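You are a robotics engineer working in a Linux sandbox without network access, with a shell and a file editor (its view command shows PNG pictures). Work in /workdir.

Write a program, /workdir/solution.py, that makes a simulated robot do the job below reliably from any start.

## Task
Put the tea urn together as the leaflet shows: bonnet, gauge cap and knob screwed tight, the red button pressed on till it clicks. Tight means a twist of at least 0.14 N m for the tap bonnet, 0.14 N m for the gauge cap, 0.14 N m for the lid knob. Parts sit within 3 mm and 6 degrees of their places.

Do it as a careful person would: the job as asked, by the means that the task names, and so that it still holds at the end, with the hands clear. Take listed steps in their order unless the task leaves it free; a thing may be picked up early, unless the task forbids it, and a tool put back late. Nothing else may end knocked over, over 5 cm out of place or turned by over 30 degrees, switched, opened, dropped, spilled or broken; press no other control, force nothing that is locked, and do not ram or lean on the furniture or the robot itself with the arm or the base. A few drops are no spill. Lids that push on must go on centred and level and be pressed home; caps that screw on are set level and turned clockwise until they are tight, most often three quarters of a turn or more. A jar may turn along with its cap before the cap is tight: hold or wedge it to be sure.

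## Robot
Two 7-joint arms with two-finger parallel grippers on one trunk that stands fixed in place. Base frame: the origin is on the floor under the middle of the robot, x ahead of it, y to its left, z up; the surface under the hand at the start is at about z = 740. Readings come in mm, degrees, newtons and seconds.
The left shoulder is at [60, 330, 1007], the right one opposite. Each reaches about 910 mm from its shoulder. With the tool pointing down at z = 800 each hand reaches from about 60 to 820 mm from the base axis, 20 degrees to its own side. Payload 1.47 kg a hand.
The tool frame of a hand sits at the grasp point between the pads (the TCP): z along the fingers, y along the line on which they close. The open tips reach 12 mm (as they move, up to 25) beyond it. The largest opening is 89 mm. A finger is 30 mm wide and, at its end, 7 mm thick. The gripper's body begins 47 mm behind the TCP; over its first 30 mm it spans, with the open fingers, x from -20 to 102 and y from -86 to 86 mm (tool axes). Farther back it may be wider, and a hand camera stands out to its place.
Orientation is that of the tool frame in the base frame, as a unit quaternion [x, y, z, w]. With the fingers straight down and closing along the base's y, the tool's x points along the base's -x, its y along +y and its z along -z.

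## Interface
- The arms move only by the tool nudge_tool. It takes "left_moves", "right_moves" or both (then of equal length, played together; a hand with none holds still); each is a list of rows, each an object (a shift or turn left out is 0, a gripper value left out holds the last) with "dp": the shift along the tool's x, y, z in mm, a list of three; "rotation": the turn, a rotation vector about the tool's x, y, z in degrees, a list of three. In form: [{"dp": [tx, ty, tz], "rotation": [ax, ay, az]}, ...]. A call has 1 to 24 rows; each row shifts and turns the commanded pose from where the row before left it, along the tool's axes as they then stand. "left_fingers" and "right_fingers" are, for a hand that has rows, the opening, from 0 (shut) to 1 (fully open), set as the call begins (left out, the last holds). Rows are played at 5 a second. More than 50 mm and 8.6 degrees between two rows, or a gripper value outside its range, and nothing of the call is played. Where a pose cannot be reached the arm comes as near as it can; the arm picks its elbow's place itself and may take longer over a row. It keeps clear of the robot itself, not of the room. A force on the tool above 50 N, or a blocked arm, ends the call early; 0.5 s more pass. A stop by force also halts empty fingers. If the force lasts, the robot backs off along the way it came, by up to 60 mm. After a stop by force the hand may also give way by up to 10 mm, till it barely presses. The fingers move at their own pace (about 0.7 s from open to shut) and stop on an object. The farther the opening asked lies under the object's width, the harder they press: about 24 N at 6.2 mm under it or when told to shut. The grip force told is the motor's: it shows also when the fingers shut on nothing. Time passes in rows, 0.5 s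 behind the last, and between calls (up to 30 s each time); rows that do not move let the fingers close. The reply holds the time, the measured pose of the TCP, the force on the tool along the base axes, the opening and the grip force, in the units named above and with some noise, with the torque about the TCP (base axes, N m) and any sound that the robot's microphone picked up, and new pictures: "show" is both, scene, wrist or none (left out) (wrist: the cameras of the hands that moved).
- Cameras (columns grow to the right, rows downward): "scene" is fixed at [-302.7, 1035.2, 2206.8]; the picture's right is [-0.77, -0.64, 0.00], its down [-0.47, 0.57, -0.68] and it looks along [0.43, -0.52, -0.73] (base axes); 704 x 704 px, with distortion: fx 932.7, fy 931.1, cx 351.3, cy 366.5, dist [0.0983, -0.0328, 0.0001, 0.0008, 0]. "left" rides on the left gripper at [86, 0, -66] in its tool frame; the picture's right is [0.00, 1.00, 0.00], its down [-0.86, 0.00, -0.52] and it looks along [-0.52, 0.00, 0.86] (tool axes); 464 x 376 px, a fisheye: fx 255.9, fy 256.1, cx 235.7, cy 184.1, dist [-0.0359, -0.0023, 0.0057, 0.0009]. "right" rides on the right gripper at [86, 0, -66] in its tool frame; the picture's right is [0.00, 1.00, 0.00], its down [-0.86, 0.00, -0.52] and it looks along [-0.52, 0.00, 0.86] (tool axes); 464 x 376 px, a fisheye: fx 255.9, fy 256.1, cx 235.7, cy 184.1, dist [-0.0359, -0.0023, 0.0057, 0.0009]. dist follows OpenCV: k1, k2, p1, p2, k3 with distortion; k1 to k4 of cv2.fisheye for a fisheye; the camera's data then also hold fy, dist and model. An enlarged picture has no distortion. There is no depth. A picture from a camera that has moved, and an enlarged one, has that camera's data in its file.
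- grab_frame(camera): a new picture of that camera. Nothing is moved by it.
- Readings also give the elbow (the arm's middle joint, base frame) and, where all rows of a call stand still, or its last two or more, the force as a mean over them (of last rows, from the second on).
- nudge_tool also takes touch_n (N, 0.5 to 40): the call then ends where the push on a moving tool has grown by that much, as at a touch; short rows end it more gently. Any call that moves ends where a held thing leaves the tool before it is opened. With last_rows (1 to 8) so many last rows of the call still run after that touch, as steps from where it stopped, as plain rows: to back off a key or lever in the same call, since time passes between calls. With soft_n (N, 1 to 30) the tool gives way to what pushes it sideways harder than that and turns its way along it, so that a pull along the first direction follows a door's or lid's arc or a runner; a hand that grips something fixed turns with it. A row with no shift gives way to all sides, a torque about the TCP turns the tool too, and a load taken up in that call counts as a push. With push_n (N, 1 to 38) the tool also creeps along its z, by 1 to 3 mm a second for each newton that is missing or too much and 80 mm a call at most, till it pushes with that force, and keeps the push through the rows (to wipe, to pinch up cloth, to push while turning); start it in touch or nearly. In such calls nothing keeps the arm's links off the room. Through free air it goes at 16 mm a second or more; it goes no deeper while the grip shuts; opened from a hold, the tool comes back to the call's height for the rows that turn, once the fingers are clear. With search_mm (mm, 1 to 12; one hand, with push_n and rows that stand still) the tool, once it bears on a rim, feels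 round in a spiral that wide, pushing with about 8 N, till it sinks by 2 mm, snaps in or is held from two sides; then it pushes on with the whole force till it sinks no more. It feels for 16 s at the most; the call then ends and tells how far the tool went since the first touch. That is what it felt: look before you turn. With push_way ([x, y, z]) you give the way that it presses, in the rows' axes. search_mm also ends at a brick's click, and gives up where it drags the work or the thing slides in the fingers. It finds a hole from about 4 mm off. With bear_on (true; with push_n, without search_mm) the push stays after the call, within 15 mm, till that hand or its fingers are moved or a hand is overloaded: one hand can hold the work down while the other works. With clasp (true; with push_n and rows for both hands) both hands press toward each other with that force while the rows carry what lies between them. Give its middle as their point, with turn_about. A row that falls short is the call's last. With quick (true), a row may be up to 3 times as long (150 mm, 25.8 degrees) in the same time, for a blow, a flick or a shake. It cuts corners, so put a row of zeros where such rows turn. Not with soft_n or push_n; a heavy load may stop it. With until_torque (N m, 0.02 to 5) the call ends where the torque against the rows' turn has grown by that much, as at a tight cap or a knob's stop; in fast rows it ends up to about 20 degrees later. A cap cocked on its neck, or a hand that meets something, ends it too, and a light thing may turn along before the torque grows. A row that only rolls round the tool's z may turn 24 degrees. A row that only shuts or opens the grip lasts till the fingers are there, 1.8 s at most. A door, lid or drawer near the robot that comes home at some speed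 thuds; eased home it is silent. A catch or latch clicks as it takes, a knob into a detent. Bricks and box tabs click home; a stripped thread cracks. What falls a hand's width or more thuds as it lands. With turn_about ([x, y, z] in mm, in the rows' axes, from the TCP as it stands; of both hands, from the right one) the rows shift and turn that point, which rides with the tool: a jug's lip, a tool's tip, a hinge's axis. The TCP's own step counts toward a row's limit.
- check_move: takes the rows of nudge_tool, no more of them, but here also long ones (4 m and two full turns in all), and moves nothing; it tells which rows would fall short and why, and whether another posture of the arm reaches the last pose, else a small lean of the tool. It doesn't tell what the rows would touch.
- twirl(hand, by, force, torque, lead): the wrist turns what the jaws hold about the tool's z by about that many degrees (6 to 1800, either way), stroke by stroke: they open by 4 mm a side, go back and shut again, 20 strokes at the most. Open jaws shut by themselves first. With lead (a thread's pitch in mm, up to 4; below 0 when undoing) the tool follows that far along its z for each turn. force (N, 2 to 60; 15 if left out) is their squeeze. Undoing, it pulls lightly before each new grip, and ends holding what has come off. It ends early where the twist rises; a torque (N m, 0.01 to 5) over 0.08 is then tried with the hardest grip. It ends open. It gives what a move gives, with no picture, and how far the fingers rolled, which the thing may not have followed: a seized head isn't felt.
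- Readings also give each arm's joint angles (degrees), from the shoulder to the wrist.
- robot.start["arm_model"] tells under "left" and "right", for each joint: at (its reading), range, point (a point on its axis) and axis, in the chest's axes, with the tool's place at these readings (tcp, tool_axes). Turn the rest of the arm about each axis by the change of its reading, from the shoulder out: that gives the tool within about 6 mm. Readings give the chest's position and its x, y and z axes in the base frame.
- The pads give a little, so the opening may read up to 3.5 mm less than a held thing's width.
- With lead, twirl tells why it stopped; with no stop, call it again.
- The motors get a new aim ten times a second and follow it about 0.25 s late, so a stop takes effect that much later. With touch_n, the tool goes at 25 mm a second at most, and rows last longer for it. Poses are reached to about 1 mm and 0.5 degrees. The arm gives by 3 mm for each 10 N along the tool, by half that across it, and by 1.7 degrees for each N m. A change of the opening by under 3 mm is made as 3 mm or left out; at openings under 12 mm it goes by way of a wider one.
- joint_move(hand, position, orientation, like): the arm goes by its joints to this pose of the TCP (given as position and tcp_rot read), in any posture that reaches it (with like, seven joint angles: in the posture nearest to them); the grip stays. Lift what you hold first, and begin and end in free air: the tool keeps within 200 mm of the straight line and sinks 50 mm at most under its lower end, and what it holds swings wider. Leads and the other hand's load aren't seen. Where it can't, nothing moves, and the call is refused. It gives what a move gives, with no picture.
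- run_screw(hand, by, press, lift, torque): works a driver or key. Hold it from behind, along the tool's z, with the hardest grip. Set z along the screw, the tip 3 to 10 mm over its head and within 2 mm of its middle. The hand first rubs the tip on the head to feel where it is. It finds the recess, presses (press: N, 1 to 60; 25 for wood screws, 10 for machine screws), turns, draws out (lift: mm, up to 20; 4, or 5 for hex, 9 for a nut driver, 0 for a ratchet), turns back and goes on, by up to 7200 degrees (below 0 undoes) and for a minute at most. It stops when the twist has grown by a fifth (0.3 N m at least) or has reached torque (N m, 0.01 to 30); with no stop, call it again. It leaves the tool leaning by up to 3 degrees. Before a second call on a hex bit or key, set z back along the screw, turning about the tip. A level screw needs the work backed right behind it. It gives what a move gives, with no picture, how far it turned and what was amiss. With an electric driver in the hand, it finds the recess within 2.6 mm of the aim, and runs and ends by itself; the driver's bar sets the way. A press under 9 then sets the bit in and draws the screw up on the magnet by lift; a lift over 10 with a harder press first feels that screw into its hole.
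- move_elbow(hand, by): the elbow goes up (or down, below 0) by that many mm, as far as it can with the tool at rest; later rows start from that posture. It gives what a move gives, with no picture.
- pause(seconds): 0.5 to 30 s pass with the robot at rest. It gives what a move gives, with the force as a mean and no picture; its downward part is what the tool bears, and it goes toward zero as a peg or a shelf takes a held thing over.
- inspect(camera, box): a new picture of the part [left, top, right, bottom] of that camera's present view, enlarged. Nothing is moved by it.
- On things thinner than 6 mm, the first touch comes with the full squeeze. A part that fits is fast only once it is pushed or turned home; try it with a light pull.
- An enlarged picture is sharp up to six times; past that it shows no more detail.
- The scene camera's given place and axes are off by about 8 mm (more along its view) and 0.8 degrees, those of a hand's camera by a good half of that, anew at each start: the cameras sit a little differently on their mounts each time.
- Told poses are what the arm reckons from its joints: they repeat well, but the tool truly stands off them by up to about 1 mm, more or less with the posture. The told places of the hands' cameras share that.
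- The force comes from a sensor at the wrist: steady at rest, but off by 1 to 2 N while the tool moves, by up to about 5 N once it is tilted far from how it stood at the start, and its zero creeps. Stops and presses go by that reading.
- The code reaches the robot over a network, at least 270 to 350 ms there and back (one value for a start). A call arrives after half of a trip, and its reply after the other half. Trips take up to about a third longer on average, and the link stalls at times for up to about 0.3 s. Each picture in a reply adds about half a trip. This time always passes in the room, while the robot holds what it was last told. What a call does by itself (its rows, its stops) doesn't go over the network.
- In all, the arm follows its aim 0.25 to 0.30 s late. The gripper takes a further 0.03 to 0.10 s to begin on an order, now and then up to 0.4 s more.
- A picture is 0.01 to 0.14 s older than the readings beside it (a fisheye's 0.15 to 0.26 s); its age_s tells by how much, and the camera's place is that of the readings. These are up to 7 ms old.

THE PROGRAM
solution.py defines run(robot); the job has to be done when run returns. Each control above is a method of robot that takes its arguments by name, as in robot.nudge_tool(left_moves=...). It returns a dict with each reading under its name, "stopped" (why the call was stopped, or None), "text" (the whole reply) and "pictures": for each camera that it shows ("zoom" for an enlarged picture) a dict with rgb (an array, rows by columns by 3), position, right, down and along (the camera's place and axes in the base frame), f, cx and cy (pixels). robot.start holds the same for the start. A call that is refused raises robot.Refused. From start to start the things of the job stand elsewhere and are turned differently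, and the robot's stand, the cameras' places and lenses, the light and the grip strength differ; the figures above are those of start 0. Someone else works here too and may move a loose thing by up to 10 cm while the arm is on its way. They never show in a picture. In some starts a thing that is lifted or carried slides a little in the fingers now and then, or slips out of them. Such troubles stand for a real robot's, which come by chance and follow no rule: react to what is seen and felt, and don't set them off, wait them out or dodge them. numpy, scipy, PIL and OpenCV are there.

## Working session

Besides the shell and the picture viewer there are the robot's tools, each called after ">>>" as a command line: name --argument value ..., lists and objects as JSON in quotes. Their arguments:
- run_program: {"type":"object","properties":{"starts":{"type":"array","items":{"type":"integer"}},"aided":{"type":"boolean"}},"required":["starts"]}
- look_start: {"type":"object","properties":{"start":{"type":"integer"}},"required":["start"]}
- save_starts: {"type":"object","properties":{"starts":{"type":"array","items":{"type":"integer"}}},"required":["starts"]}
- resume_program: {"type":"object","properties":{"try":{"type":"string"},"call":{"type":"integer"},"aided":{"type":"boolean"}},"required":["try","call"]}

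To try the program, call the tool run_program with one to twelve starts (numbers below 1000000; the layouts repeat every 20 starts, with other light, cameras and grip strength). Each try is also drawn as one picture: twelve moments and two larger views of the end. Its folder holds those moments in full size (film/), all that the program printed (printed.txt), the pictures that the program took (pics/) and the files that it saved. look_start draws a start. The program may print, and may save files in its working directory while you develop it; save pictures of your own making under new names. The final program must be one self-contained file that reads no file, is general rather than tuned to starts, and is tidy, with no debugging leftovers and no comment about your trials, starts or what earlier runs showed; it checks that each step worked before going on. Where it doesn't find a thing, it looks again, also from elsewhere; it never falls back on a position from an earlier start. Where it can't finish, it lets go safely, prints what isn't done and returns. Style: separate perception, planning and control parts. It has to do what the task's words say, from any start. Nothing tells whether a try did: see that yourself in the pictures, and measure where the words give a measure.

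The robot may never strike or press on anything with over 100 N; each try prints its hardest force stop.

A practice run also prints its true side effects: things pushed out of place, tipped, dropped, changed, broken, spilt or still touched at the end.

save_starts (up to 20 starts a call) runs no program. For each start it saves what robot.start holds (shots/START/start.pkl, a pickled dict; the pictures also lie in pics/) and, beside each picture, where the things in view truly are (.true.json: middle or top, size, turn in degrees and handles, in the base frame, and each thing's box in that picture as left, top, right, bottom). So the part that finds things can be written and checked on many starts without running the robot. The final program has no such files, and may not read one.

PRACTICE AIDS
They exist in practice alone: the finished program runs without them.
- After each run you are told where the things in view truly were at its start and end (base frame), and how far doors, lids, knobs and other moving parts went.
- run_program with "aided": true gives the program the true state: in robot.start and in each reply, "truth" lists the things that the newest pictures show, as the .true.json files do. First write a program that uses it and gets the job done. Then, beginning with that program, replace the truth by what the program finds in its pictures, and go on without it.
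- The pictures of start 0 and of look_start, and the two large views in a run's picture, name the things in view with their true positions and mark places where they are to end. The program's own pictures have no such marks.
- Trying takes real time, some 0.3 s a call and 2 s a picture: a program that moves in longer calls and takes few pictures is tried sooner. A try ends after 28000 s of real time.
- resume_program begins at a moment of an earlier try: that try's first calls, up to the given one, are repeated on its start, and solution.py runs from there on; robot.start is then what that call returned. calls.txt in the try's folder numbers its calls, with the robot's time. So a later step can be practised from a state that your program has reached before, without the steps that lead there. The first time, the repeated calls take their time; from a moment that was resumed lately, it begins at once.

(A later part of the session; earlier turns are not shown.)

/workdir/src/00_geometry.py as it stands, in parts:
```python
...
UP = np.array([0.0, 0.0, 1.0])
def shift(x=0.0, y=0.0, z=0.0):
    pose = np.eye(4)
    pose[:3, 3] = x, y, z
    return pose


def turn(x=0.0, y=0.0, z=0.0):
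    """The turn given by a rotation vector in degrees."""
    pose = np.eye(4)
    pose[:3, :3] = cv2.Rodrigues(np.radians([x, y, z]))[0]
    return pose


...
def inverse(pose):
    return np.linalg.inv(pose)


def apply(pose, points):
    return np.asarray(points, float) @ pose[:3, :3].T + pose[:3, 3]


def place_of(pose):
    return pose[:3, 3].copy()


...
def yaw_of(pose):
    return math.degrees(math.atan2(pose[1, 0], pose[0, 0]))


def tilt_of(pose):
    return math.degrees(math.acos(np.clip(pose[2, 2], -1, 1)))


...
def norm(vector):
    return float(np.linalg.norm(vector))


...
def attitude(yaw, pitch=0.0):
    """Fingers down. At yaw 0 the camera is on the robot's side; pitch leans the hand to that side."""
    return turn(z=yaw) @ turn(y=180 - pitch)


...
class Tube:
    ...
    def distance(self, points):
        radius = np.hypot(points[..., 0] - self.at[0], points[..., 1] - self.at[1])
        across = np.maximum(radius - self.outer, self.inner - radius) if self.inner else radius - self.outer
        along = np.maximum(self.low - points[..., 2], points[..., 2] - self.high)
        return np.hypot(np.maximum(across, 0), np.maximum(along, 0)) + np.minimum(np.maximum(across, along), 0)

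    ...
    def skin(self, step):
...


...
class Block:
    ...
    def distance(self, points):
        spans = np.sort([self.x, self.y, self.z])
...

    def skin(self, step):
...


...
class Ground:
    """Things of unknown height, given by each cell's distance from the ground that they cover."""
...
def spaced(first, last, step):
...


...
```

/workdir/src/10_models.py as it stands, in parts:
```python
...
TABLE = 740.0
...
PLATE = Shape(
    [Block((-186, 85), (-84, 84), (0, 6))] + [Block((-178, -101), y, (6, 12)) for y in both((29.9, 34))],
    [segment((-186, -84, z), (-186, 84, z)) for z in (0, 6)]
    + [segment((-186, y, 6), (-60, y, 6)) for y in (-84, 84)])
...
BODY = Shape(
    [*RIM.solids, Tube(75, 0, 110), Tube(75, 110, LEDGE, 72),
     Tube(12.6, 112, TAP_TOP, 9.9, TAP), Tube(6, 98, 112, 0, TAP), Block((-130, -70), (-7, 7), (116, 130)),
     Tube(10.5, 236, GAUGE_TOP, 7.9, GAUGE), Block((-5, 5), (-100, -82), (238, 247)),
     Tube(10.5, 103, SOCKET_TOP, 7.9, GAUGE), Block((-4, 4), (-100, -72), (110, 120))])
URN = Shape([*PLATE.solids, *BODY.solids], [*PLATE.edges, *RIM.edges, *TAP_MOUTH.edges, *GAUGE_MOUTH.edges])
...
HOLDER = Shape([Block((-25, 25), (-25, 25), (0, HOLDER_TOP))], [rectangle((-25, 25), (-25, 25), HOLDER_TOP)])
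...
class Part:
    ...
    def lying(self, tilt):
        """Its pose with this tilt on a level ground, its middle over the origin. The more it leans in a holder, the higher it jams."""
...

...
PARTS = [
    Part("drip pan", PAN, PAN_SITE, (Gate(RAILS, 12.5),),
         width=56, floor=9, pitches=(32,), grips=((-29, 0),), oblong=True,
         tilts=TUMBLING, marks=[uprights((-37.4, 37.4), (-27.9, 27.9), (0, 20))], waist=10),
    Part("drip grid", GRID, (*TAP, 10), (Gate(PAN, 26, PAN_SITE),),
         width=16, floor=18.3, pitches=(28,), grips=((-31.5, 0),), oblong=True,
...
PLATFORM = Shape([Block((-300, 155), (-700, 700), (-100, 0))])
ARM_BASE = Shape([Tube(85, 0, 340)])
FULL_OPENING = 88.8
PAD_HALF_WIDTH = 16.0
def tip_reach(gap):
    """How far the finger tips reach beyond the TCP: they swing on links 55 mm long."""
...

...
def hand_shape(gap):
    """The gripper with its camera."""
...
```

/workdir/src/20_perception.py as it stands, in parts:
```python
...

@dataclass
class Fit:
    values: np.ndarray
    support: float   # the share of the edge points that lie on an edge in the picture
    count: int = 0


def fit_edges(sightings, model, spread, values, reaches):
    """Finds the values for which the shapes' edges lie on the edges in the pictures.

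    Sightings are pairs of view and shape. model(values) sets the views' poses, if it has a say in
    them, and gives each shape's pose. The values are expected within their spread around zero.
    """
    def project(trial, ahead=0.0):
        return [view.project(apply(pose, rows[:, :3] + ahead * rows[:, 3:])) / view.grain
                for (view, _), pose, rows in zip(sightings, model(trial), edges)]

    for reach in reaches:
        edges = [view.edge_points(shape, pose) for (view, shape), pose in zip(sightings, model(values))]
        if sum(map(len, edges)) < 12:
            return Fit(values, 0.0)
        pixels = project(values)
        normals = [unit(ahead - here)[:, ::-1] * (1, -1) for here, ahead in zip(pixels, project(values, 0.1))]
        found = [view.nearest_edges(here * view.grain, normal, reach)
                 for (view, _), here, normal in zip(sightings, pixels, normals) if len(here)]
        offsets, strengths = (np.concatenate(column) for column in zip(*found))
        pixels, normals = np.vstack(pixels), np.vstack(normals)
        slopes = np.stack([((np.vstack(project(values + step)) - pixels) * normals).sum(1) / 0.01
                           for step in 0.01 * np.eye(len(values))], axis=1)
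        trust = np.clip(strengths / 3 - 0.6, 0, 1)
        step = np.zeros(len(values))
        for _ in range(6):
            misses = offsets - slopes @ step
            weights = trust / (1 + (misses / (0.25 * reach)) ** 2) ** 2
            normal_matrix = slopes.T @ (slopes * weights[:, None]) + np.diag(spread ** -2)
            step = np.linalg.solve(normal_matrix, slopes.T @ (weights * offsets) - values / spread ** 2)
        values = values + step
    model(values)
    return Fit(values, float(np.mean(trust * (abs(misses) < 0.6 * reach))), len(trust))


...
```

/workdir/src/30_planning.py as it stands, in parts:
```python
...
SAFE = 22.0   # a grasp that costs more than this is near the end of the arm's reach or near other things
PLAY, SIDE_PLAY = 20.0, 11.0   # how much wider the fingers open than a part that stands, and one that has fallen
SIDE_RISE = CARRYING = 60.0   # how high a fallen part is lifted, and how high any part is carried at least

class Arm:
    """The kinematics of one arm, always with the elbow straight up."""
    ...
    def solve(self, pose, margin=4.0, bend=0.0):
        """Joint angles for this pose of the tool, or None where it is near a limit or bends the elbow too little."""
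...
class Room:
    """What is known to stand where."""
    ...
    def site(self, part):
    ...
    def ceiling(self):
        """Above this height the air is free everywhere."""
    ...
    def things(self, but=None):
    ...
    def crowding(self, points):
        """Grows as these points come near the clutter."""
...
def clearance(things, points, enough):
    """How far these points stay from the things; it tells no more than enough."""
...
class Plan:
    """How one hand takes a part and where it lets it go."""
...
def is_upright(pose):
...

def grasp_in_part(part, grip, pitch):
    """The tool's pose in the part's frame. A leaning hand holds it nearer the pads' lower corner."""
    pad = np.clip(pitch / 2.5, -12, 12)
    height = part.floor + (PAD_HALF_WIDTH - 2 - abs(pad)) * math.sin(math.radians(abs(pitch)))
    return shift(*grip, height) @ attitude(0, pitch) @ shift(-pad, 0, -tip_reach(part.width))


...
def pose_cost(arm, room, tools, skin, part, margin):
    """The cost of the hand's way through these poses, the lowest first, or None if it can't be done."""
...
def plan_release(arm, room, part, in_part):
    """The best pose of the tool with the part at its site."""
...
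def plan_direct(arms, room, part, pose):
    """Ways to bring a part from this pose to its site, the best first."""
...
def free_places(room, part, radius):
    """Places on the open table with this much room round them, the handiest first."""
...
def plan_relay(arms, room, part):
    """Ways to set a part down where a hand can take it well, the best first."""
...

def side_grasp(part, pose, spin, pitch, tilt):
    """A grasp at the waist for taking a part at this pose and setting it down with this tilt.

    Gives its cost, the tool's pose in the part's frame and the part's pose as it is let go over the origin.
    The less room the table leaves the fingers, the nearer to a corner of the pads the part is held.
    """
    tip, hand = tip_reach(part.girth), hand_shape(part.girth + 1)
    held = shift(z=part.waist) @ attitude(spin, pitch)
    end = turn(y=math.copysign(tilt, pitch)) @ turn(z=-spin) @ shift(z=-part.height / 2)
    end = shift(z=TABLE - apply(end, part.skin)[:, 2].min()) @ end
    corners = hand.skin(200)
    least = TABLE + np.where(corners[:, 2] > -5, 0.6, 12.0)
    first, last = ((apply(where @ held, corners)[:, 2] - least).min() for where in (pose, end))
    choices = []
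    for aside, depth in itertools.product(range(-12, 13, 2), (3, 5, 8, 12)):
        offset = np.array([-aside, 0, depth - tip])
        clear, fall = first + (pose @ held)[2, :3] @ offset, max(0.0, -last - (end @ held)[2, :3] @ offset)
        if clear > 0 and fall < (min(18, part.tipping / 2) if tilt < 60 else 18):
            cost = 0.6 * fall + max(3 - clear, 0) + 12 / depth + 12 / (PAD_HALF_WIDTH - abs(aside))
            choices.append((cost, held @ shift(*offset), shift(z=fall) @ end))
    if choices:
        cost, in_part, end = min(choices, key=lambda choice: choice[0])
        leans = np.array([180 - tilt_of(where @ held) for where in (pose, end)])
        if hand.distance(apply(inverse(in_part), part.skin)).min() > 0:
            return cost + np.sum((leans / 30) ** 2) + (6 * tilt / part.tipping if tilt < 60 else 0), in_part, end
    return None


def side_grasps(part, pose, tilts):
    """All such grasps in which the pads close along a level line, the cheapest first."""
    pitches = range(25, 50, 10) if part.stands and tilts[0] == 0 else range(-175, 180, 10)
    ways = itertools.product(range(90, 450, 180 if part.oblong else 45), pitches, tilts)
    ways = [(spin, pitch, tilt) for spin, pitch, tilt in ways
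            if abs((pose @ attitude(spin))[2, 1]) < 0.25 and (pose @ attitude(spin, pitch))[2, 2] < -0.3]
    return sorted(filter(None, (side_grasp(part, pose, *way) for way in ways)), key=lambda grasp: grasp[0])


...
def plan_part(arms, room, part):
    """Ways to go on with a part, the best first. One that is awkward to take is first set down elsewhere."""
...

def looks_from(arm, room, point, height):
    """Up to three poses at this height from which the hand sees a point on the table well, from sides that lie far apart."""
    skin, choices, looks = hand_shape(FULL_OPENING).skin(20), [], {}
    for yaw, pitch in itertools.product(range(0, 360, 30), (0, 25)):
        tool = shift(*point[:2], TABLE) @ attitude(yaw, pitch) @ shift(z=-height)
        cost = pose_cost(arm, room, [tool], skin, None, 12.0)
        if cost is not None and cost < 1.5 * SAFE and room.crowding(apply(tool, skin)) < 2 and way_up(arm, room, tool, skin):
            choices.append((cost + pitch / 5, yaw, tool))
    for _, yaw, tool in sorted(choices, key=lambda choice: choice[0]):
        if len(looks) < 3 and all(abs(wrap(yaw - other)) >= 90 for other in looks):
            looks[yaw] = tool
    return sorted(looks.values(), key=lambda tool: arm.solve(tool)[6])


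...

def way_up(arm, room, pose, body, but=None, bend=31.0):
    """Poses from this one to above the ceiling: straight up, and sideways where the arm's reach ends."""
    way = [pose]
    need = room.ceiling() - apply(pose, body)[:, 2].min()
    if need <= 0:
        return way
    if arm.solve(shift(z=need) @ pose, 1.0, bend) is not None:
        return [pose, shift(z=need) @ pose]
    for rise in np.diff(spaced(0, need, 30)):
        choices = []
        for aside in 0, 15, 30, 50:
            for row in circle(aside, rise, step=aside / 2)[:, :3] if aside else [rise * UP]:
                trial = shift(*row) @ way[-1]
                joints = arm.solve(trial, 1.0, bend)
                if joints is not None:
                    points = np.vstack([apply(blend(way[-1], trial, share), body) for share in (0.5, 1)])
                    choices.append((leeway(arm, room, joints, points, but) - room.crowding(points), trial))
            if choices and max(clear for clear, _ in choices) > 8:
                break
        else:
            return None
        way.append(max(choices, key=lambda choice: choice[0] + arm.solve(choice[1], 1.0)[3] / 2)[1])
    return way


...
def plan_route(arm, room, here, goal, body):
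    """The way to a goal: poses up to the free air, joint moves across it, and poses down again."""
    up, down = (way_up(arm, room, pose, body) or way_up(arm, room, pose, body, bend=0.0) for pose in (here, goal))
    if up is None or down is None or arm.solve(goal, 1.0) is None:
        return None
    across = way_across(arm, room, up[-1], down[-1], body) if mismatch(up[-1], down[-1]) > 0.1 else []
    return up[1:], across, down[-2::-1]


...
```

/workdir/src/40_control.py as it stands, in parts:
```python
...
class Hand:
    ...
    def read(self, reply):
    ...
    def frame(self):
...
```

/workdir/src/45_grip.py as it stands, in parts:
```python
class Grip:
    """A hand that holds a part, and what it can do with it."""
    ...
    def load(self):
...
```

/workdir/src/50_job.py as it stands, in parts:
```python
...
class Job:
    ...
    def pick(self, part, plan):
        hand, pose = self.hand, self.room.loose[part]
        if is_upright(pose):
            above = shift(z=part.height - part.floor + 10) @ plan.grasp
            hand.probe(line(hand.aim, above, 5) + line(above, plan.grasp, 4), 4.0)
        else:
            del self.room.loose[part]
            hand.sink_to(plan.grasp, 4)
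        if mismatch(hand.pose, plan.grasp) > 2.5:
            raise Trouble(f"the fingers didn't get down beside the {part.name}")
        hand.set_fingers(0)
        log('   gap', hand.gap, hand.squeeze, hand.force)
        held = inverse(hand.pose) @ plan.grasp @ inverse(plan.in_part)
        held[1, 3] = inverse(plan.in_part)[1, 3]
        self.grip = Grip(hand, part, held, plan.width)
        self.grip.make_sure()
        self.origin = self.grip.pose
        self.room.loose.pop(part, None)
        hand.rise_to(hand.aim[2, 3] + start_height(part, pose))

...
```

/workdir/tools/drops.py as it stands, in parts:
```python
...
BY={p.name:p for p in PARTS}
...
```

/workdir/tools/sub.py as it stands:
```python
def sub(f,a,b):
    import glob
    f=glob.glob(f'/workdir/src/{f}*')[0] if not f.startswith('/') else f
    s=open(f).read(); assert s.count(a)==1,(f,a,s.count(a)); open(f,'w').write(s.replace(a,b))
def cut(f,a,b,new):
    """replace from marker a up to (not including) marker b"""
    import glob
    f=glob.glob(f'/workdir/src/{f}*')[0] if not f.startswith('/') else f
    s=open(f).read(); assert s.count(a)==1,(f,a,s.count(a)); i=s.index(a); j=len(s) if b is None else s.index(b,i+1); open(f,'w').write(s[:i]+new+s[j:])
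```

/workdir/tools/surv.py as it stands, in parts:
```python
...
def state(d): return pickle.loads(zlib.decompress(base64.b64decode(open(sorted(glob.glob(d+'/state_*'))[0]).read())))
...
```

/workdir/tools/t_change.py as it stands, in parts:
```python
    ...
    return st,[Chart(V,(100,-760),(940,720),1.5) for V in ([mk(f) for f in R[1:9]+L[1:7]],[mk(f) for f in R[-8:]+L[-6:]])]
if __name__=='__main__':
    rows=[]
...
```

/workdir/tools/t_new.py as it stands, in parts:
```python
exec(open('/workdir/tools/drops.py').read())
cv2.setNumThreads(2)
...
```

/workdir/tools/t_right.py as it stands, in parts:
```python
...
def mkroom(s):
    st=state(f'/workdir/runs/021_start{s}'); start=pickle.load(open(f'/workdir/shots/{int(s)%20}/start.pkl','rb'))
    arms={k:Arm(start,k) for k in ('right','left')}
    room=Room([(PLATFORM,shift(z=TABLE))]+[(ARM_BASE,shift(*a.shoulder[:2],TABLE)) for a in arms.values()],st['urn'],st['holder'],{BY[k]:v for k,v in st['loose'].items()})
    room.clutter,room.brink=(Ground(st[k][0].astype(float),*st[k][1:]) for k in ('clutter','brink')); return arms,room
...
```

```bash
cd /workdir && cat > tools/t_resc.py <<'EOF'
"""random fallen parts along their carry paths: how many have a plan"""
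exec(open('/workdir/tools/drops.py').read())
import multiprocessing as mp
cv2.setNumThreads(1)
def mkroom(s):
    d=f'/workdir/runs/023_start{s}'; st=state(d); start=pickle.load(open(f'/workdir/shots/{int(s)%20}/start.pkl','rb'))
    arms={k:Arm(start,k) for k in ('right','left')}
    room=Room([(PLATFORM,shift(z=TABLE))]+[(ARM_BASE,shift(*a.shoulder[:2],TABLE)) for a in arms.values()],st['urn'],st['holder'],{BY[k]:v for k,v in st['loose'].items()})
    room.clutter,room.brink=(Ground(st[k][0].astype(float),*st[k][1:]) for k in ('clutter','brink')); return arms,room
TUMB=[p for p in PARTS if len(p.tilts)>1]
def case(seed):
    rng=np.random.default_rng(seed); s=rng.choice([40,41,42,43,44,45,46,47,49,50,51]); arms,room=mkroom(s); part=TUMB[seed%len(TUMB)]
    for p in PARTS[:PARTS.index(part)]: room.loose.pop(p,None); room.fitted.append(p)
    a,b=place_of(room.loose.pop(part)),place_of(room.site(part)); things=room.things(); skin=part.shape.skin(4)
    free=lambda q:clearance(things,apply(q,skin)+0.3*UP,1.0)>0 and room.clutter.distance(place_of(q)[None])[0]>-5
    while True:
        c=a+(b-a)*rng.uniform(0,1)**1.5+rng.normal(0,35,3); c[2]=TABLE; tilt=rng.choice(part.tilts[1:]); pose=shift(*c)@turn(z=rng.uniform(0,360))@part.lying(tilt)
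        if norm((c-place_of(room.urn))[:2])<75 or room.brink.distance(c[None])[0]<15: continue
        if not free(pose): pose=shift(z=6)@pose; 
        elif 85<tilt<105 and not part.oblong and rng.random()<.5:
            way=pose[:3,0]*rng.choice([-1,1])
            for _ in range(int(rng.uniform(0,200))//2):
                if not free(shift(*2*way)@pose): break
                pose=shift(*2*way)@pose
        if free(pose) and (apply(pose,skin)[:,2].min()<TABLE+1 or PLATE.distance(apply(inverse(room.urn),c[None]+3*UP))[0]<0): break
    room.loose[part]=pose; return s,arms,room,part,pose
def job(seed):
    s,arms,room,part,pose=case(seed); t0=time.process_time(); plans=plan_part(arms,room,part); pts=apply(pose,part.shape.skin(4))
    name=lambda sh:'urn' if sh is URN else 'holder' if sh is HOLDER else [p.name for p in PARTS if p.shape is sh][0]
    near=sorted((clearance([(BODY if sh is URN else sh,po)],pts,200.),name(sh)) for sh,po in room.things(part))[:2]
    mid=apply(pose,(0,0,part.height/2))
    return seed,bool(plans),'%d %s t%.0f at %s urn%s z%.0f clutter %.0f near %s %.0fs %s'%(s,part.name,tilt_of(pose),mid[:2].round(),apply(inverse(room.urn),mid)[:2].round(),pts[:,2].min()-TABLE,room.clutter.distance(mid[None])[0],' '.join('%s %.0f'%(n,d) for d,n in near),time.process_time()-t0,plans and 'w%.0f p%.0f lean %.0f cost %.0f'%(plans[0].width,plans[0].play,180-tilt_of(plans[0].grasp),plans[0].cost))
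if __name__=='__main__':
    seeds=[int(a) for a in sys.argv[1:]] if len(sys.argv)>2 else range(int(sys.argv[1])); bad=[]
    for seed,ok,text in mp.Pool(2).imap(job,seeds):
        if not ok: bad.append(seed)
        if not ok or len(sys.argv)>2: print(seed,'OK' if ok else 'NO',text,flush=True)
    print(len(bad),'of',len(seeds),*bad)
EOF
time python3 tools/t_resc.py 300
```

```text
5 NO 47 red tap button t90 at [ 491. -144.] urn[ 32. -94.] z0 clutter 120 near urn 11 gauge cap 53 1s []
12 NO 46 tap plunger t97 at [406.  -3.] urn[-104.   47.] z6 clutter 120 near drip pan 13 urn 16 0s []
16 NO 45 gauge tube t90 at [ 565. -224.] urn[ 106. -274.] z0 clutter 120 near holder 15 gauge cap 100 0s []
19 NO 46 lid knob t90 at [ 486. -149.] urn[-25. -99.] z-0 clutter 120 near urn 15 gauge tube 82 1s []
32 NO 50 tap plunger t97 at [342. 327.] urn[-118.  227.] z0 clutter 120 near water spreader 6 white filter disc 24 0s []
53 NO 49 tap spring t90 at [ 429. -118.] urn[ -31. -118.] z-1 clutter 120 near urn 38 urn lid 55 1s []
62 NO 44 tap plunger t97 at [277.  37.] urn[-183.   37.] z6 clutter 120 near drip pan 6 drip grid 11 0s []
63 NO 45 tap spring t90 at [264.  53.] urn[-195.    3.] z-1 clutter 120 near drip pan 9 drip grid 17 0s []
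66 NO 51 gauge tube t90 at [ 588. -379.] urn[  77. -329.] z0 clutter 120 near holder 0 urn lid 11 0s []
72 NO 51 tap plunger t97 at [ 657. -191.] urn[ 147. -141.] z0 clutter 120 near gauge cap 2 urn lid 96 0s []
73 NO 50 tap spring t90 at [555. 110.] urn[95.  9.] z-1 clutter 120 near urn 11 leaf basket 113 0s []
85 NO 47 red tap button t90 at [ 459. -171.] urn[  -1. -120.] z0 clutter 120 near urn 33 gauge cap 62 1s []
103 NO 46 tap spring t90 at [ 606. -122.] urn[ 95. -72.] z-1 clutter 120 near urn 37 urn lid 149 1s []
112 NO 42 tap plunger t97 at [425. 110.] urn[-135.   60.] z6 clutter 120 near drip pan 12 drip grid 16 0s []
113 NO 43 tap spring t90 at [ 696. -346.] urn[ 136. -246.] z-1 clutter 120 near gauge cap 1 red tap button 75 0s []
116 NO 42 gauge tube t90 at [570. -31.] urn[  9. -82.] z6 clutter 120 near urn 1 urn lid 57 0s []
119 NO 44 lid knob t90 at [529. -78.] urn[ 69. -78.] z6 clutter 120 near urn 11 gauge tube 95 1s []
123 NO 40 tap spring t90 at [ 614. -234.] urn[  54. -284.] z-1 clutter 120 near lid knob 18 holder 79 0s []
126 NO 43 gauge tube t90 at [ 597. -465.] urn[  36. -365.] z0 clutter 120 near holder 1 sealing ring 22 0s []
135 NO 45 red tap button t180 at [557.  53.] urn[98.  3.] z0 clutter 120 near urn 12 leaf basket 95 2s []
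155 NO 41 red tap button t90 at [429. -97.] urn[-181.  -48.] z6 clutter 120 near drip pan 9 drip grid 14 1s []
157 NO 40 gauge cap t90 at [564. -51.] urn[   4. -102.] z0 clutter 120 near urn 7 gauge tube 86 1s []
166 NO 51 gauge tube t90 at [ 575. -367.] urn[  64. -317.] z0 clutter 120 near urn lid 37 holder 74 0s []
176 NO 42 gauge tube t90 at [ 577. -244.] urn[  16. -295.] z0 clutter 120 near urn lid 3 holder 29 1s []
181 NO 47 drip grid t90 at [381.  31.] urn[-78.  81.] z6 clutter 120 near urn 2 water spreader 48 1s []
182 NO 49 tap plunger t97 at [294.  74.] urn[-166.   74.] z6 clutter 120 near drip pan 24 drip grid 28 0s []
192 NO 50 tap plunger t97 at [323. 202.] urn[-137.  102.] z0 clutter 120 near drip pan 54 drip grid 58 0s []
193 NO 46 tap spring t90 at [605. -66.] urn[ 94. -16.] z-1 clutter 120 near urn 12 leaf basket 126 1s []
202 NO 42 tap plunger t97 at [366. 130.] urn[-194.   80.] z0 clutter 120 near drip pan 33 drip grid 39 0s []
203 NO 43 tap spring t90 at [ 572. -193.] urn[ 12. -93.] z-1 clutter 120 near urn 9 urn lid 88 1s []
218 NO 46 pump stem t100 at [540. 180.] urn[ 30. 230.] z0 clutter 120 near leaf basket 1 water spreader 13 1s []
223 NO 43 tap spring t90 at [ 647. -193.] urn[ 87. -93.] z-1 clutter 120 near pump stem 26 urn 44 1s []
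226 NO 50 gauge tube t90 at [ 611. -173.] urn[ 151. -273.] z0 clutter 120 near gauge cap 13 holder 44 0s []
233 NO 41 tap spring t90 at [ 652. -142.] urn[ 42. -93.] z-1 clutter 120 near urn 17 tap bonnet 130 1s []
238 NO 47 pump stem t100 at [714.   9.] urn[254.  59.] z0 clutter 15 near leaf basket 0 urn 126 2s []
242 NO 49 tap plunger t97 at [341.  78.] urn[-120.   78.] z6 clutter 120 near drip pan 34 drip grid 38 0s []
243 NO 50 tap spring t90 at [563.  47.] urn[103. -53.] z-1 clutter 120 near urn 32 leaf basket 176 1s []
246 NO 47 gauge tube t90 at [ 428. -221.] urn[ -32. -171.] z0 clutter 120 near urn lid 1 urn 21 0s []
252 NO 50 tap plunger t97 at [353. 183.] urn[-108.   82.] z6 clutter 120 near drip pan 34 urn 38 0s []
260 NO 51 drip pan t90 at [436.  30.] urn[-74.  80.] z6 clutter 120 near water spreader 3 urn 9 1s []
262 NO 49 tap plunger t97 at [299.  67.] urn[-161.   67.] z6 clutter 120 near drip pan 16 drip grid 19 0s []
279 NO 46 lid knob t90 at [ 447. -150.] urn[ -64. -100.] z-0 clutter 120 near urn 25 drip pan 63 1s []
280 NO 44 drip pan t90 at [354.  68.] urn[-106.   68.] z6 clutter 120 near urn 13 water spreader 30 1s []
285 NO 49 red tap button t90 at [536. -47.] urn[ 76. -47.] z6 clutter 120 near urn 3 drip pan 167 1s []
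292 NO 51 tap plunger t97 at [ 560. -161.] urn[  50. -110.] z0 clutter 120 near urn 27 urn lid 41 0s []
45 of 300 5 12 16 19 32 53 62 63 66 72 73 85 103 112 113 116 119 123 126 135 155 157 166 176 181 182 192 193 202 203 218 223 226 233 238 242 243 246 252 260 262 279 280 285 292
real	3m22.275s
user	6m39.337s
sys	0m0.383s
```

```bash
cd /workdir && cp -r src src_old7 && python3 - <<'EOF'
exec(open('/workdir/tools/sub.py').read())
sub('30','''def grasp_in_part(part, grip, pitch):
    """The tool's pose in the part's frame. A leaning hand holds it nearer the pads' lower corner."""
    pad = np.clip(pitch / 2.5, -12, 12)
    height = part.floor + (PAD_HALF_WIDTH - 2 - abs(pad)) * math.sin(math.radians(abs(pitch)))
    return shift(*grip, height) @ attitude(0, pitch) @ shift(-pad, 0, -tip_reach(part.width))
''','''def tips_over(pitch):
    """The pose of the finger tips when they reach down to the origin. A leaning hand holds things nearer the pads' lower corner."""
    pad = np.clip(pitch / 2.5, -12, 12)
    return shift(z=(PAD_HALF_WIDTH - 2 - abs(pad)) * math.sin(math.radians(abs(pitch)))) @ attitude(0, pitch) @ shift(x=-pad)


def grasp_in_part(part, grip, pitch):
    """The tool's pose in the part's frame."""
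    return shift(*grip, part.floor) @ tips_over(pitch) @ shift(z=-tip_reach(part.width))
''')
cut('30','def side_grasp(part, pose, spin, pitch, tilt):','def looks_from(','''@dataclass
class Hold:
    """A grasp on a part that has fallen, and the part's pose as it is let go over the origin."""
    cost: float
    width: float
    in_part: np.ndarray
    end: np.ndarray


def headroom(tool, corners):
    """How much lower the hand could be before it comes too near the table."""
    return (apply(tool, corners)[:, 2] - TABLE - np.where(corners[:, 2] > -5, 0.6, 12.0)).min()


def side_hold(part, pose, spin, pitch, tilt):
    """A hold at the waist for taking a part at this pose and setting it down with this tilt.

    The less room the table leaves the fingers, the nearer to a corner of the pads the part is held.
    """
    tip, hand = tip_reach(part.girth), hand_shape(part.girth + 1)
    held = shift(z=part.waist) @ attitude(spin, pitch)
    end = turn(y=math.copysign(tilt, pitch)) @ turn(z=-spin) @ shift(z=-part.height / 2)
    end = shift(z=TABLE - apply(end, part.skin)[:, 2].min()) @ end
    corners = hand.skin(200)
    first, last = (headroom(where @ held, corners) for where in (pose, end))
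    holds = []
    for aside, depth in itertools.product(range(-12, 13, 2), (3, 5, 8, 12)):
        offset = np.array([-aside, 0, depth - tip])
        clear, fall = first + (pose @ held)[2, :3] @ offset, max(0.0, -last - (end @ held)[2, :3] @ offset)
        if clear > 0 and fall < (min(18, part.tipping / 2) if tilt < 60 else 18):
            cost = 0.6 * fall + max(3 - clear, 0) + 12 / depth + 12 / (PAD_HALF_WIDTH - abs(aside))
            holds.append(Hold(cost, part.girth, held @ shift(*offset), shift(z=fall) @ end))
    hold = min(holds, key=lambda hold: hold.cost, default=None)
    if hold is None or hand.distance(apply(inverse(hold.in_part), part.skin)).min() <= 0:
        return None
    leans = np.array([180 - tilt_of(where @ held) for where in (pose, end)])
    return replace(hold, cost=hold.cost + np.sum((leans / 30) ** 2) + (6 * tilt / part.tipping if tilt < 60 else 0))


def side_holds(part, pose, tilts):
    """All such holds in which the pads close along a level line, the cheapest first."""
    pitches = range(25, 50, 10) if part.stands and tilts[0] == 0 else range(-175, 180, 10)
    ways = itertools.product(range(90, 450, 180 if part.oblong else 45), pitches, tilts)
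    ways = [(spin, pitch, tilt) for spin, pitch, tilt in ways
            if abs((pose @ attitude(spin))[2, 1]) < 0.25 and (pose @ attitude(spin, pitch))[2, 2] < -0.3]
    return sorted(filter(None, (side_hold(part, pose, *way) for way in ways)), key=lambda hold: hold.cost)


def pinches(part, pose):
    """Holds that take a part just as it lies, anywhere along it and from any side, the cheapest first."""
    skin, middle, holds = apply(pose, part.shape.skin(4)), apply(pose, (0, 0, part.height / 2)), []
    passed = np.vstack([skin - rise * UP for rise in (0, 6, 12, 24)])
    end = shift(*-middle[:2], TABLE - skin[:, 2].min()) @ pose
    stations = spaced(6, part.height - 6, 20) if part.height > 30 and not is_upright(pose) else [part.height / 2]
    for station, yaw, pitch in itertools.product(stations, range(0, 360, 15), (0, 20, -20, 35, -35, 50, -50)):
        point = apply(pose, (0, 0, station))
        tips = shift(*point[:2], max(skin[:, 2].min() + 2.5, point[2] - 8)) @ turn(z=yaw_of(pose) + yaw) @ tips_over(pitch)
        x, y, z = apply(inverse(tips), passed).T
        between = y[(abs(x) < PAD_HALF_WIDTH + 3) & (z < 2) & (z > -45)]
        if len(between) and np.ptp(between) < FULL_OPENING - 6:
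            width = float(np.ptp(between))
            tool, hand = tips @ shift(0, between.min() + width / 2, -tip_reach(width / 2)), hand_shape(width + 2)
            if headroom(tool, hand.skin(200)) > 0 and hand.distance(apply(inverse(tool), apply(pose, part.skin))).min() > 0:
                askew = min(yaw % 90, -yaw % 90) * (part.oblong or 45 < tilt_of(pose) < 135)
                cost = norm(point - middle) / 15 + (pitch / 25) ** 2 + width / 8 + askew / 5
                holds.append(Hold(cost, width, inverse(pose) @ tool, end))
    return sorted(holds, key=lambda hold: hold.cost)


def leaning_cost(arm, room, part, tool, opening):
    """The cost of a pose in which the hand may lean low over the table; infinite if it can't be taken."""
    skin = hand_shape(min(opening, FULL_OPENING)).skin(12)
    cost = pose_cost(arm, room, [shift(z=rise) @ tool for rise in np.linspace(0, SIDE_RISE, 3)], skin, part, 1.5)
    if cost is None or (tilt_of(tool) < 160 and room.crowding(apply(tool, skin[skin[:, 2] < -30])) > 8):
        return math.inf
    forearm = arm.forearm(arm.solve(tool))
    free = min(clearance(room.stand, forearm[6:], 80.0), forearm[:, 2].min() - TABLE) > 60
    return cost if free and way_up(arm, room, shift(z=SIDE_RISE) @ tool, skin, part) else math.inf


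def plan_lay_down(arm, room, part, hold):
    """Where to let a part go on the open table. If it doesn't stand yet, the hand has to be able to go on from there."""
    def cost_at(pose, hold):
        return leaning_cost(arm, room, part, pose @ hold.in_part, hold.width + SIDE_PLAY)

    points = apply(hold.end, part.skin)
    rests = shift(z=TABLE - points[:, 2].min()) @ hold.end
    onward = side_holds(part, rests, (0, part.tipping))[:5] if 60 < tilt_of(rests) < 120 else []
    for place in free_places(room, part, norm(np.ptp(points[:, :2], axis=0)) / 2):
        spots = [shift(*place[:2]) @ turn(z=yaw) for yaw in range(0, 360, 30) if place[1] * arm.sign > -150]
        for cost, spot in sorted(((cost_at(spot @ hold.end, hold), spot) for spot in spots), key=lambda pair: pair[0]):
            if cost < SAFE and (not onward or any(cost_at(spot @ rests, other) < SAFE for other in onward)):
                return cost, spot @ hold.end @ hold.in_part
    return None, None


def plan_holds(arms, room, part, holds, limit, play=SIDE_PLAY, final=False):
    """Ways to go on with a part by the best of those holds whose risk is under the limit, the best first."""
    pose, picks, plans = room.loose[part], [], []
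    for hold, (side, arm) in itertools.product(holds, arms.items()):
        if len(picks) < 12 and pose[1, 3] * arm.sign > -230:
            risk = leaning_cost(arm, room, part, pose @ hold.in_part, hold.width + play)
            if risk < limit:
                picks.append((Plan(side, hold.width, play, hold.in_part, pose @ hold.in_part, None, risk, risk + hold.cost, final), hold))
    for pick, hold in sorted(picks, key=lambda pair: pair[0].cost)[:3]:
        arm = arms[pick.side]
        more, release = plan_release(arm, room, part, hold.in_part) if final else plan_lay_down(arm, room, part, hold)
        if release is not None:
            plans.append(replace(pick, release=release, cost=pick.cost + more))
    return sorted(plans, key=lambda plan: plan.cost)


def plan_righting(arms, room, part):
    """Safe ways to turn a fallen part upright, or else part of the way.

    The tube can't be stood on the table, so it goes to its site in the hold in which it was turned.
    """
    pose = room.loose[part]
    upright = (0,) if part.stands else (0, part.tipping / 2, part.tipping)
    for tilts in [upright, *((tilt,) for tilt in sorted(part.tilts)[1:] if tilt < tilt_of(pose) - 20)]:
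        plans = plan_holds(arms, room, part, side_holds(part, pose, tilts), SAFE, final=bool(part.stands) and tilts is upright)
        if plans:
            return plans
    return []


def plan_rescue(arms, room, part):
    """Ways to take a part out of a tight spot and put it in the open just as it lies."""
    holds = pinches(part, room.loose[part])
    return plan_holds(arms, room, part, holds, math.inf) or plan_holds(arms, room, part, holds, math.inf, TIGHT_PLAY)


def plan_part(arms, room, part):
    """Ways to go on with a part, the best first. One that is awkward to take is first set down elsewhere."""
    if not is_upright(room.loose[part]):
        return plan_righting(arms, room, part) or plan_rescue(arms, room, part)
    plans = plan_direct(arms, room, part, room.loose[part])
    if not part.stands and not any(plan.risk < SAFE for plan in plans):
        relays = plan_relay(arms, room, part)
        plans = sorted(plans + relays, key=lambda plan: plan.risk + (0 if plan.final else 8))
    return plans or plan_rescue(arms, room, part)


''')
sub('30','''PLAY, SIDE_PLAY = 20.0, 11.0   # how much wider the fingers open than a part that stands, and one that has fallen
''','''PLAY, SIDE_PLAY, TIGHT_PLAY = 20.0, 11.0, 5.0   # how much wider the fingers open than a part that stands, lies, or is hemmed in
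''')
cut('30','def way_up(arm, room, pose, body','    for rise in np.diff(spaced(0, need, 30)):','''def way_up(arm, room, pose, body, but=None, wary=True):
    """Poses from this one to above the ceiling: straight up, and sideways where the arm's reach ends or something overhangs."""
    way, bend = [pose], 31.0 * wary
    need = room.ceiling() - apply(pose, body)[:, 2].min()
    if need <= 0:
        return way
    if arm.solve(shift(z=need) @ pose, 1.0, bend) is not None:
        shaft = np.vstack([apply(shift(z=rise) @ pose, body) for rise in spaced(0, need, 25)[1:]])
        if not wary or clearance([(BODY, room.urn)] if room.urn is not None else [], shaft, 1.0) > 0:
            return [pose, shift(z=need) @ pose]
''')
sub('30','way_up(arm, room, pose, body, bend=0.0)','way_up(arm, room, pose, body, wary=False)')
sub('50','''        self.grip = Grip(hand, part, held, plan.width)
''','''        self.grip = Grip(hand, part, held, plan.width if plan.final or plan.play == PLAY else hand.gap + 1)
''')
EOF
sed -i 's/side_grasps/side_holds/' tools/*.py; grep -n "waist" src/*.py | head -30; time python3 tools/t_resc.py 5 12 16 19 32 53 62 63 66 72 73 85 103 112 113 116 119 123 126 135 155 157 166 176 181 182 192 193 202 203 218 223 226 233 238 242 243 246 252 260 262 279 280 285 292
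```

```text
src/10_models.py:113:    waist: float = None    # where along its z it is held to be turned upright
src/10_models.py:131:        """How wide it is along its x at the waist."""
src/10_models.py:133:        return float(np.ptp(skin[abs(skin[:, 2] - self.waist) < 1, 0]))
src/10_models.py:185:         tilts=TUMBLING, marks=[uprights((-37.4, 37.4), (-27.9, 27.9), (0, 20))], waist=10),
src/10_models.py:188:         tilts=(*TUMBLING, 141), marks=[segment((-33.5, y, 11), (33.5, y, 11)) for y in (-21, 21)], waist=13),
src/10_models.py:191:         tilts=(0, 97), waist=28),
src/10_models.py:194:         tilts=(0, 90), marks=[circle(5.4, z) for z in (0.3, 12.5)] + [circle(7.05, z) for z in (2.5, 5, 7.5, 10)], waist=6.4),
src/10_models.py:197:         tilts=TUMBLING, marks=[circle(12.9, 0)], waist=8),
src/10_models.py:200:         tilts=TUMBLING, marks=[circle(4.2, 0)], waist=7),
src/10_models.py:203:         tilts=(0, 90), leans=(5, 10, 15, 20, 101, 106, 112), marks=[circle(3.2, 0)], waist=151.5),
src/10_models.py:206:         tilts=TUMBLING, marks=[circle(10.9, 0)], waist=14),
src/10_models.py:209:         tilts=(0, 100), marks=[circle(25, 0), circle(13, 52)], waist=85),
src/10_models.py:222:         tilts=TUMBLING, marks=[circle(3.1, 0)], waist=11),
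src/30_planning.py:312:    """A hold at the waist for taking a part at this pose and setting it down with this tilt.
src/30_planning.py:317:    held = shift(z=part.waist) @ attitude(spin, pitch)
5 NO 47 red tap button t90 at [ 491. -144.] urn[ 32. -94.] z0 clutter 120 near urn 11 gauge cap 53 5s []
12 OK 46 tap plunger t97 at [406.  -3.] urn[-104.   47.] z6 clutter 120 near drip pan 13 urn 16 10s w40 p11 lean 50 cost 44
16 OK 45 gauge tube t90 at [ 565. -224.] urn[ 106. -274.] z0 clutter 120 near holder 15 gauge cap 100 2s w12 p11 lean 0 cost 7
19 NO 46 lid knob t90 at [ 486. -149.] urn[-25. -99.] z-0 clutter 120 near urn 15 gauge tube 82 6s []
32 OK 50 tap plunger t97 at [342. 327.] urn[-118.  227.] z0 clutter 120 near water spreader 6 white filter disc 24 4s w47 p11 lean 35 cost 15
53 OK 49 tap spring t90 at [ 429. -118.] urn[ -31. -118.] z-1 clutter 120 near urn 38 urn lid 55 2s w15 p11 lean 20 cost 41
62 OK 44 tap plunger t97 at [277.  37.] urn[-183.   37.] z6 clutter 120 near drip pan 6 drip grid 11 9s w47 p11 lean 35 cost 45
63 NO 45 tap spring t90 at [264.  53.] urn[-195.    3.] z-1 clutter 120 near drip pan 9 drip grid 17 2s []
66 NO 51 gauge tube t90 at [ 588. -379.] urn[  77. -329.] z0 clutter 120 near holder 0 urn lid 11 1s []
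72 OK 51 tap plunger t97 at [ 657. -191.] urn[ 147. -141.] z0 clutter 120 near gauge cap 2 urn lid 96 3s w13 p11 lean 0 cost 20
73 NO 50 tap spring t90 at [555. 110.] urn[95.  9.] z-1 clutter 120 near urn 11 leaf basket 113 2s []
85 OK 47 red tap button t90 at [ 459. -171.] urn[  -1. -120.] z0 clutter 120 near urn 33 gauge cap 62 6s w19 p11 lean 35 cost 27
103 OK 46 tap spring t90 at [ 606. -122.] urn[ 95. -72.] z-1 clutter 120 near urn 37 urn lid 149 3s w18 p11 lean 20 cost 42
112 OK 42 tap plunger t97 at [425. 110.] urn[-135.   60.] z6 clutter 120 near drip pan 12 drip grid 16 3s w16 p11 lean 0 cost 30
113 OK 43 tap spring t90 at [ 696. -346.] urn[ 136. -246.] z-1 clutter 120 near gauge cap 1 red tap button 75 2s w18 p11 lean 20 cost 41
116 NO 42 gauge tube t90 at [570. -31.] urn[  9. -82.] z6 clutter 120 near urn 1 urn lid 57 31s []
119 OK 44 lid knob t90 at [529. -78.] urn[ 69. -78.] z6 clutter 120 near urn 11 gauge tube 95 5s w22 p11 lean 35 cost 19
123 OK 40 tap spring t90 at [ 614. -234.] urn[  54. -284.] z-1 clutter 120 near lid knob 18 holder 79 1s w12 p11 lean 0 cost 11
126 NO 43 gauge tube t90 at [ 597. -465.] urn[  36. -365.] z0 clutter 120 near holder 1 sealing ring 22 1s []
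135 NO 45 red tap button t180 at [557.  53.] urn[98.  3.] z0 clutter 120 near urn 12 leaf basket 95 5s []
155 OK 41 red tap button t90 at [429. -97.] urn[-181.  -48.] z6 clutter 120 near drip pan 9 drip grid 14 3s w19 p11 lean 20 cost 37
157 NO 40 gauge cap t90 at [564. -51.] urn[   4. -102.] z0 clutter 120 near urn 7 gauge tube 86 6s []
166 NO 51 gauge tube t90 at [ 575. -367.] urn[  64. -317.] z0 clutter 120 near urn lid 37 holder 74 1s []
176 NO 42 gauge tube t90 at [ 577. -244.] urn[  16. -295.] z0 clutter 120 near urn lid 3 holder 29 3s []
181 OK 47 drip grid t90 at [381.  31.] urn[-78.  81.] z6 clutter 120 near urn 2 water spreader 48 2s w14 p11 lean 20 cost 14
182 OK 49 tap plunger t97 at [294.  74.] urn[-166.   74.] z6 clutter 120 near drip pan 24 drip grid 28 3s w16 p11 lean 20 cost 20
192 OK 50 tap plunger t97 at [323. 202.] urn[-137.  102.] z0 clutter 120 near drip pan 54 drip grid 58 3s w8 p11 lean 20 cost 18
193 NO 46 tap spring t90 at [605. -66.] urn[ 94. -16.] z-1 clutter 120 near urn 12 leaf basket 126 3s []
202 OK 42 tap plunger t97 at [366. 130.] urn[-194.   80.] z0 clutter 120 near drip pan 33 drip grid 39 2s w47 p11 lean 20 cost 22
203 NO 43 tap spring t90 at [ 572. -193.] urn[ 12. -93.] z-1 clutter 120 near urn 9 urn lid 88 3s []
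218 OK 46 pump stem t100 at [540. 180.] urn[ 30. 230.] z0 clutter 120 near leaf basket 1 water spreader 13 4s w14 p11 lean 0 cost 26
223 NO 43 tap spring t90 at [ 647. -193.] urn[ 87. -93.] z-1 clutter 120 near pump stem 26 urn 44 3s []
226 NO 50 gauge tube t90 at [ 611. -173.] urn[ 151. -273.] z0 clutter 120 near gauge cap 13 holder 44 2s []
233 NO 41 tap spring t90 at [ 652. -142.] urn[ 42. -93.] z-1 clutter 120 near urn 17 tap bonnet 130 3s []
238 OK 47 pump stem t100 at [714.   9.] urn[254.  59.] z0 clutter 15 near leaf basket 0 urn 126 8s w26 p11 lean 20 cost 31
242 OK 49 tap plunger t97 at [341.  78.] urn[-120.   78.] z6 clutter 120 near drip pan 34 drip grid 38 3s w8 p11 lean 0 cost 35
243 OK 50 tap spring t90 at [563.  47.] urn[103. -53.] z-1 clutter 120 near urn 32 leaf basket 176 5s w15 p11 lean 20 cost 22
246 OK 47 gauge tube t90 at [ 428. -221.] urn[ -32. -171.] z0 clutter 120 near urn lid 1 urn 21 3s w12 p11 lean 20 cost 16
252 OK 50 tap plunger t97 at [353. 183.] urn[-108.   82.] z6 clutter 120 near drip pan 34 urn 38 4s w16 p11 lean 20 cost 19
260 OK 51 drip pan t90 at [436.  30.] urn[-74.  80.] z6 clutter 120 near water spreader 3 urn 9 5s w20 p11 lean 35 cost 29
262 OK 49 tap plunger t97 at [299.  67.] urn[-161.   67.] z6 clutter 120 near drip pan 16 drip grid 19 3s w16 p11 lean 0 cost 29
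279 OK 46 lid knob t90 at [ 447. -150.] urn[ -64. -100.] z-0 clutter 120 near urn 25 drip pan 63 3s w36 p11 lean 20 cost 23
280 OK 44 drip pan t90 at [354.  68.] urn[-106.   68.] z6 clutter 120 near urn 13 water spreader 30 6s w20 p11 lean 20 cost 13
285 NO 49 red tap button t90 at [536. -47.] urn[ 76. -47.] z6 clutter 120 near urn 3 drip pan 167 5s []
292 OK 51 tap plunger t97 at [ 560. -161.] urn[  50. -110.] z0 clutter 120 near urn 27 urn lid 41 6s w19 p11 lean 35 cost 21
17 of 45 5 19 63 66 73 116 126 135 157 166 176 193 203 223 226 233 285
real	1m42.475s
user	3m17.100s
sys	0m0.444s
```

```bash
cd /workdir && cat > /tmp/x.py <<'EOF'
exec(open('/workdir/tools/t_resc.py').read().split("if __name__")[0])
for seed in (66,126,166,176,226):
    s,arms,room,part,pose=case(seed); H=pinches(part,pose); print(seed,len(H),'free',[(int(p[0]),int(p[1])) for p in free_places(room,part,78)], 'for 60:',[(int(p[0]),int(p[1])) for p in free_places(room,part,50)])
    print([round(leaning_cost(arms['right'],room,part,pose@h.in_part,h.width+11),0) for h in H[:10]])
EOF
python3 /tmp/x.py
```

```text
66 992 free [(480, 280)] for 60: [(480, 280), (300, 140), (680, -20), (300, -240), (680, -80), (300, -340), (540, 300), (340, 180), (440, 240), (520, 240), (620, 340), (440, 340), (380, 440), (340, -200)]
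[np.float64(4.0), np.float64(3.0), np.float64(5.0), np.float64(5.0), np.float64(6.0), np.float64(6.0), np.float64(3.0), np.float64(4.0), np.float64(3.0), np.float64(4.0)]
126 992 free [(440, 100), (380, 100)] for 60: [(440, 100), (360, 100), (480, 60), (400, 60), (480, 140), (480, 380), (360, 380), (420, 380), (540, 380), (620, 380), (620, -260), (360, -440), (580, -460), (620, -400)]
[np.float64(2.0), np.float64(5.0), np.float64(3.0), np.float64(6.0), np.float64(6.0), np.float64(8.0), np.float64(2.0), np.float64(5.0), np.float64(4.0), np.float64(6.0)]
166 992 free [(480, 280)] for 60: [(480, 280), (300, 140), (680, -20), (300, -240), (680, -80), (300, -340), (540, 300), (340, 180), (440, 240), (520, 240), (620, 340), (440, 340), (380, 440), (340, -200)]
[np.float64(3.0), np.float64(5.0), np.float64(4.0), np.float64(7.0), np.float64(7.0), np.float64(7.0), np.float64(3.0), np.float64(5.0), np.float64(4.0), np.float64(5.0)]
176 992 free [(400, 480), (400, 380)] for 60: [(360, 380), (360, 440), (360, -120), (400, 480), (360, 320), (360, 220), (360, -240), (360, -180), (420, 380), (680, -220), (440, 440), (580, -420), (680, -380)]
[inf, inf, inf, inf, inf, inf, inf, inf, inf, inf]
226 992 free [(680, 20), (680, 80), (560, -100), (640, -20), (560, -160), (520, -260), (520, -320), (460, 480), (400, 480), (340, 480)] for 60: [(680, 20), (680, 80), (560, -100), (640, -20), (600, -60), (560, -160), (520, -260), (640, 120), (520, -60), (520, -320), (620, 40), (460, 480), (520, -200), (400, 480)]
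[np.float64(3.0), np.float64(4.0), np.float64(4.0), np.float64(6.0), np.float64(7.0), np.float64(6.0), np.float64(5.0), np.float64(7.0), np.float64(3.0), np.float64(4.0)]
```

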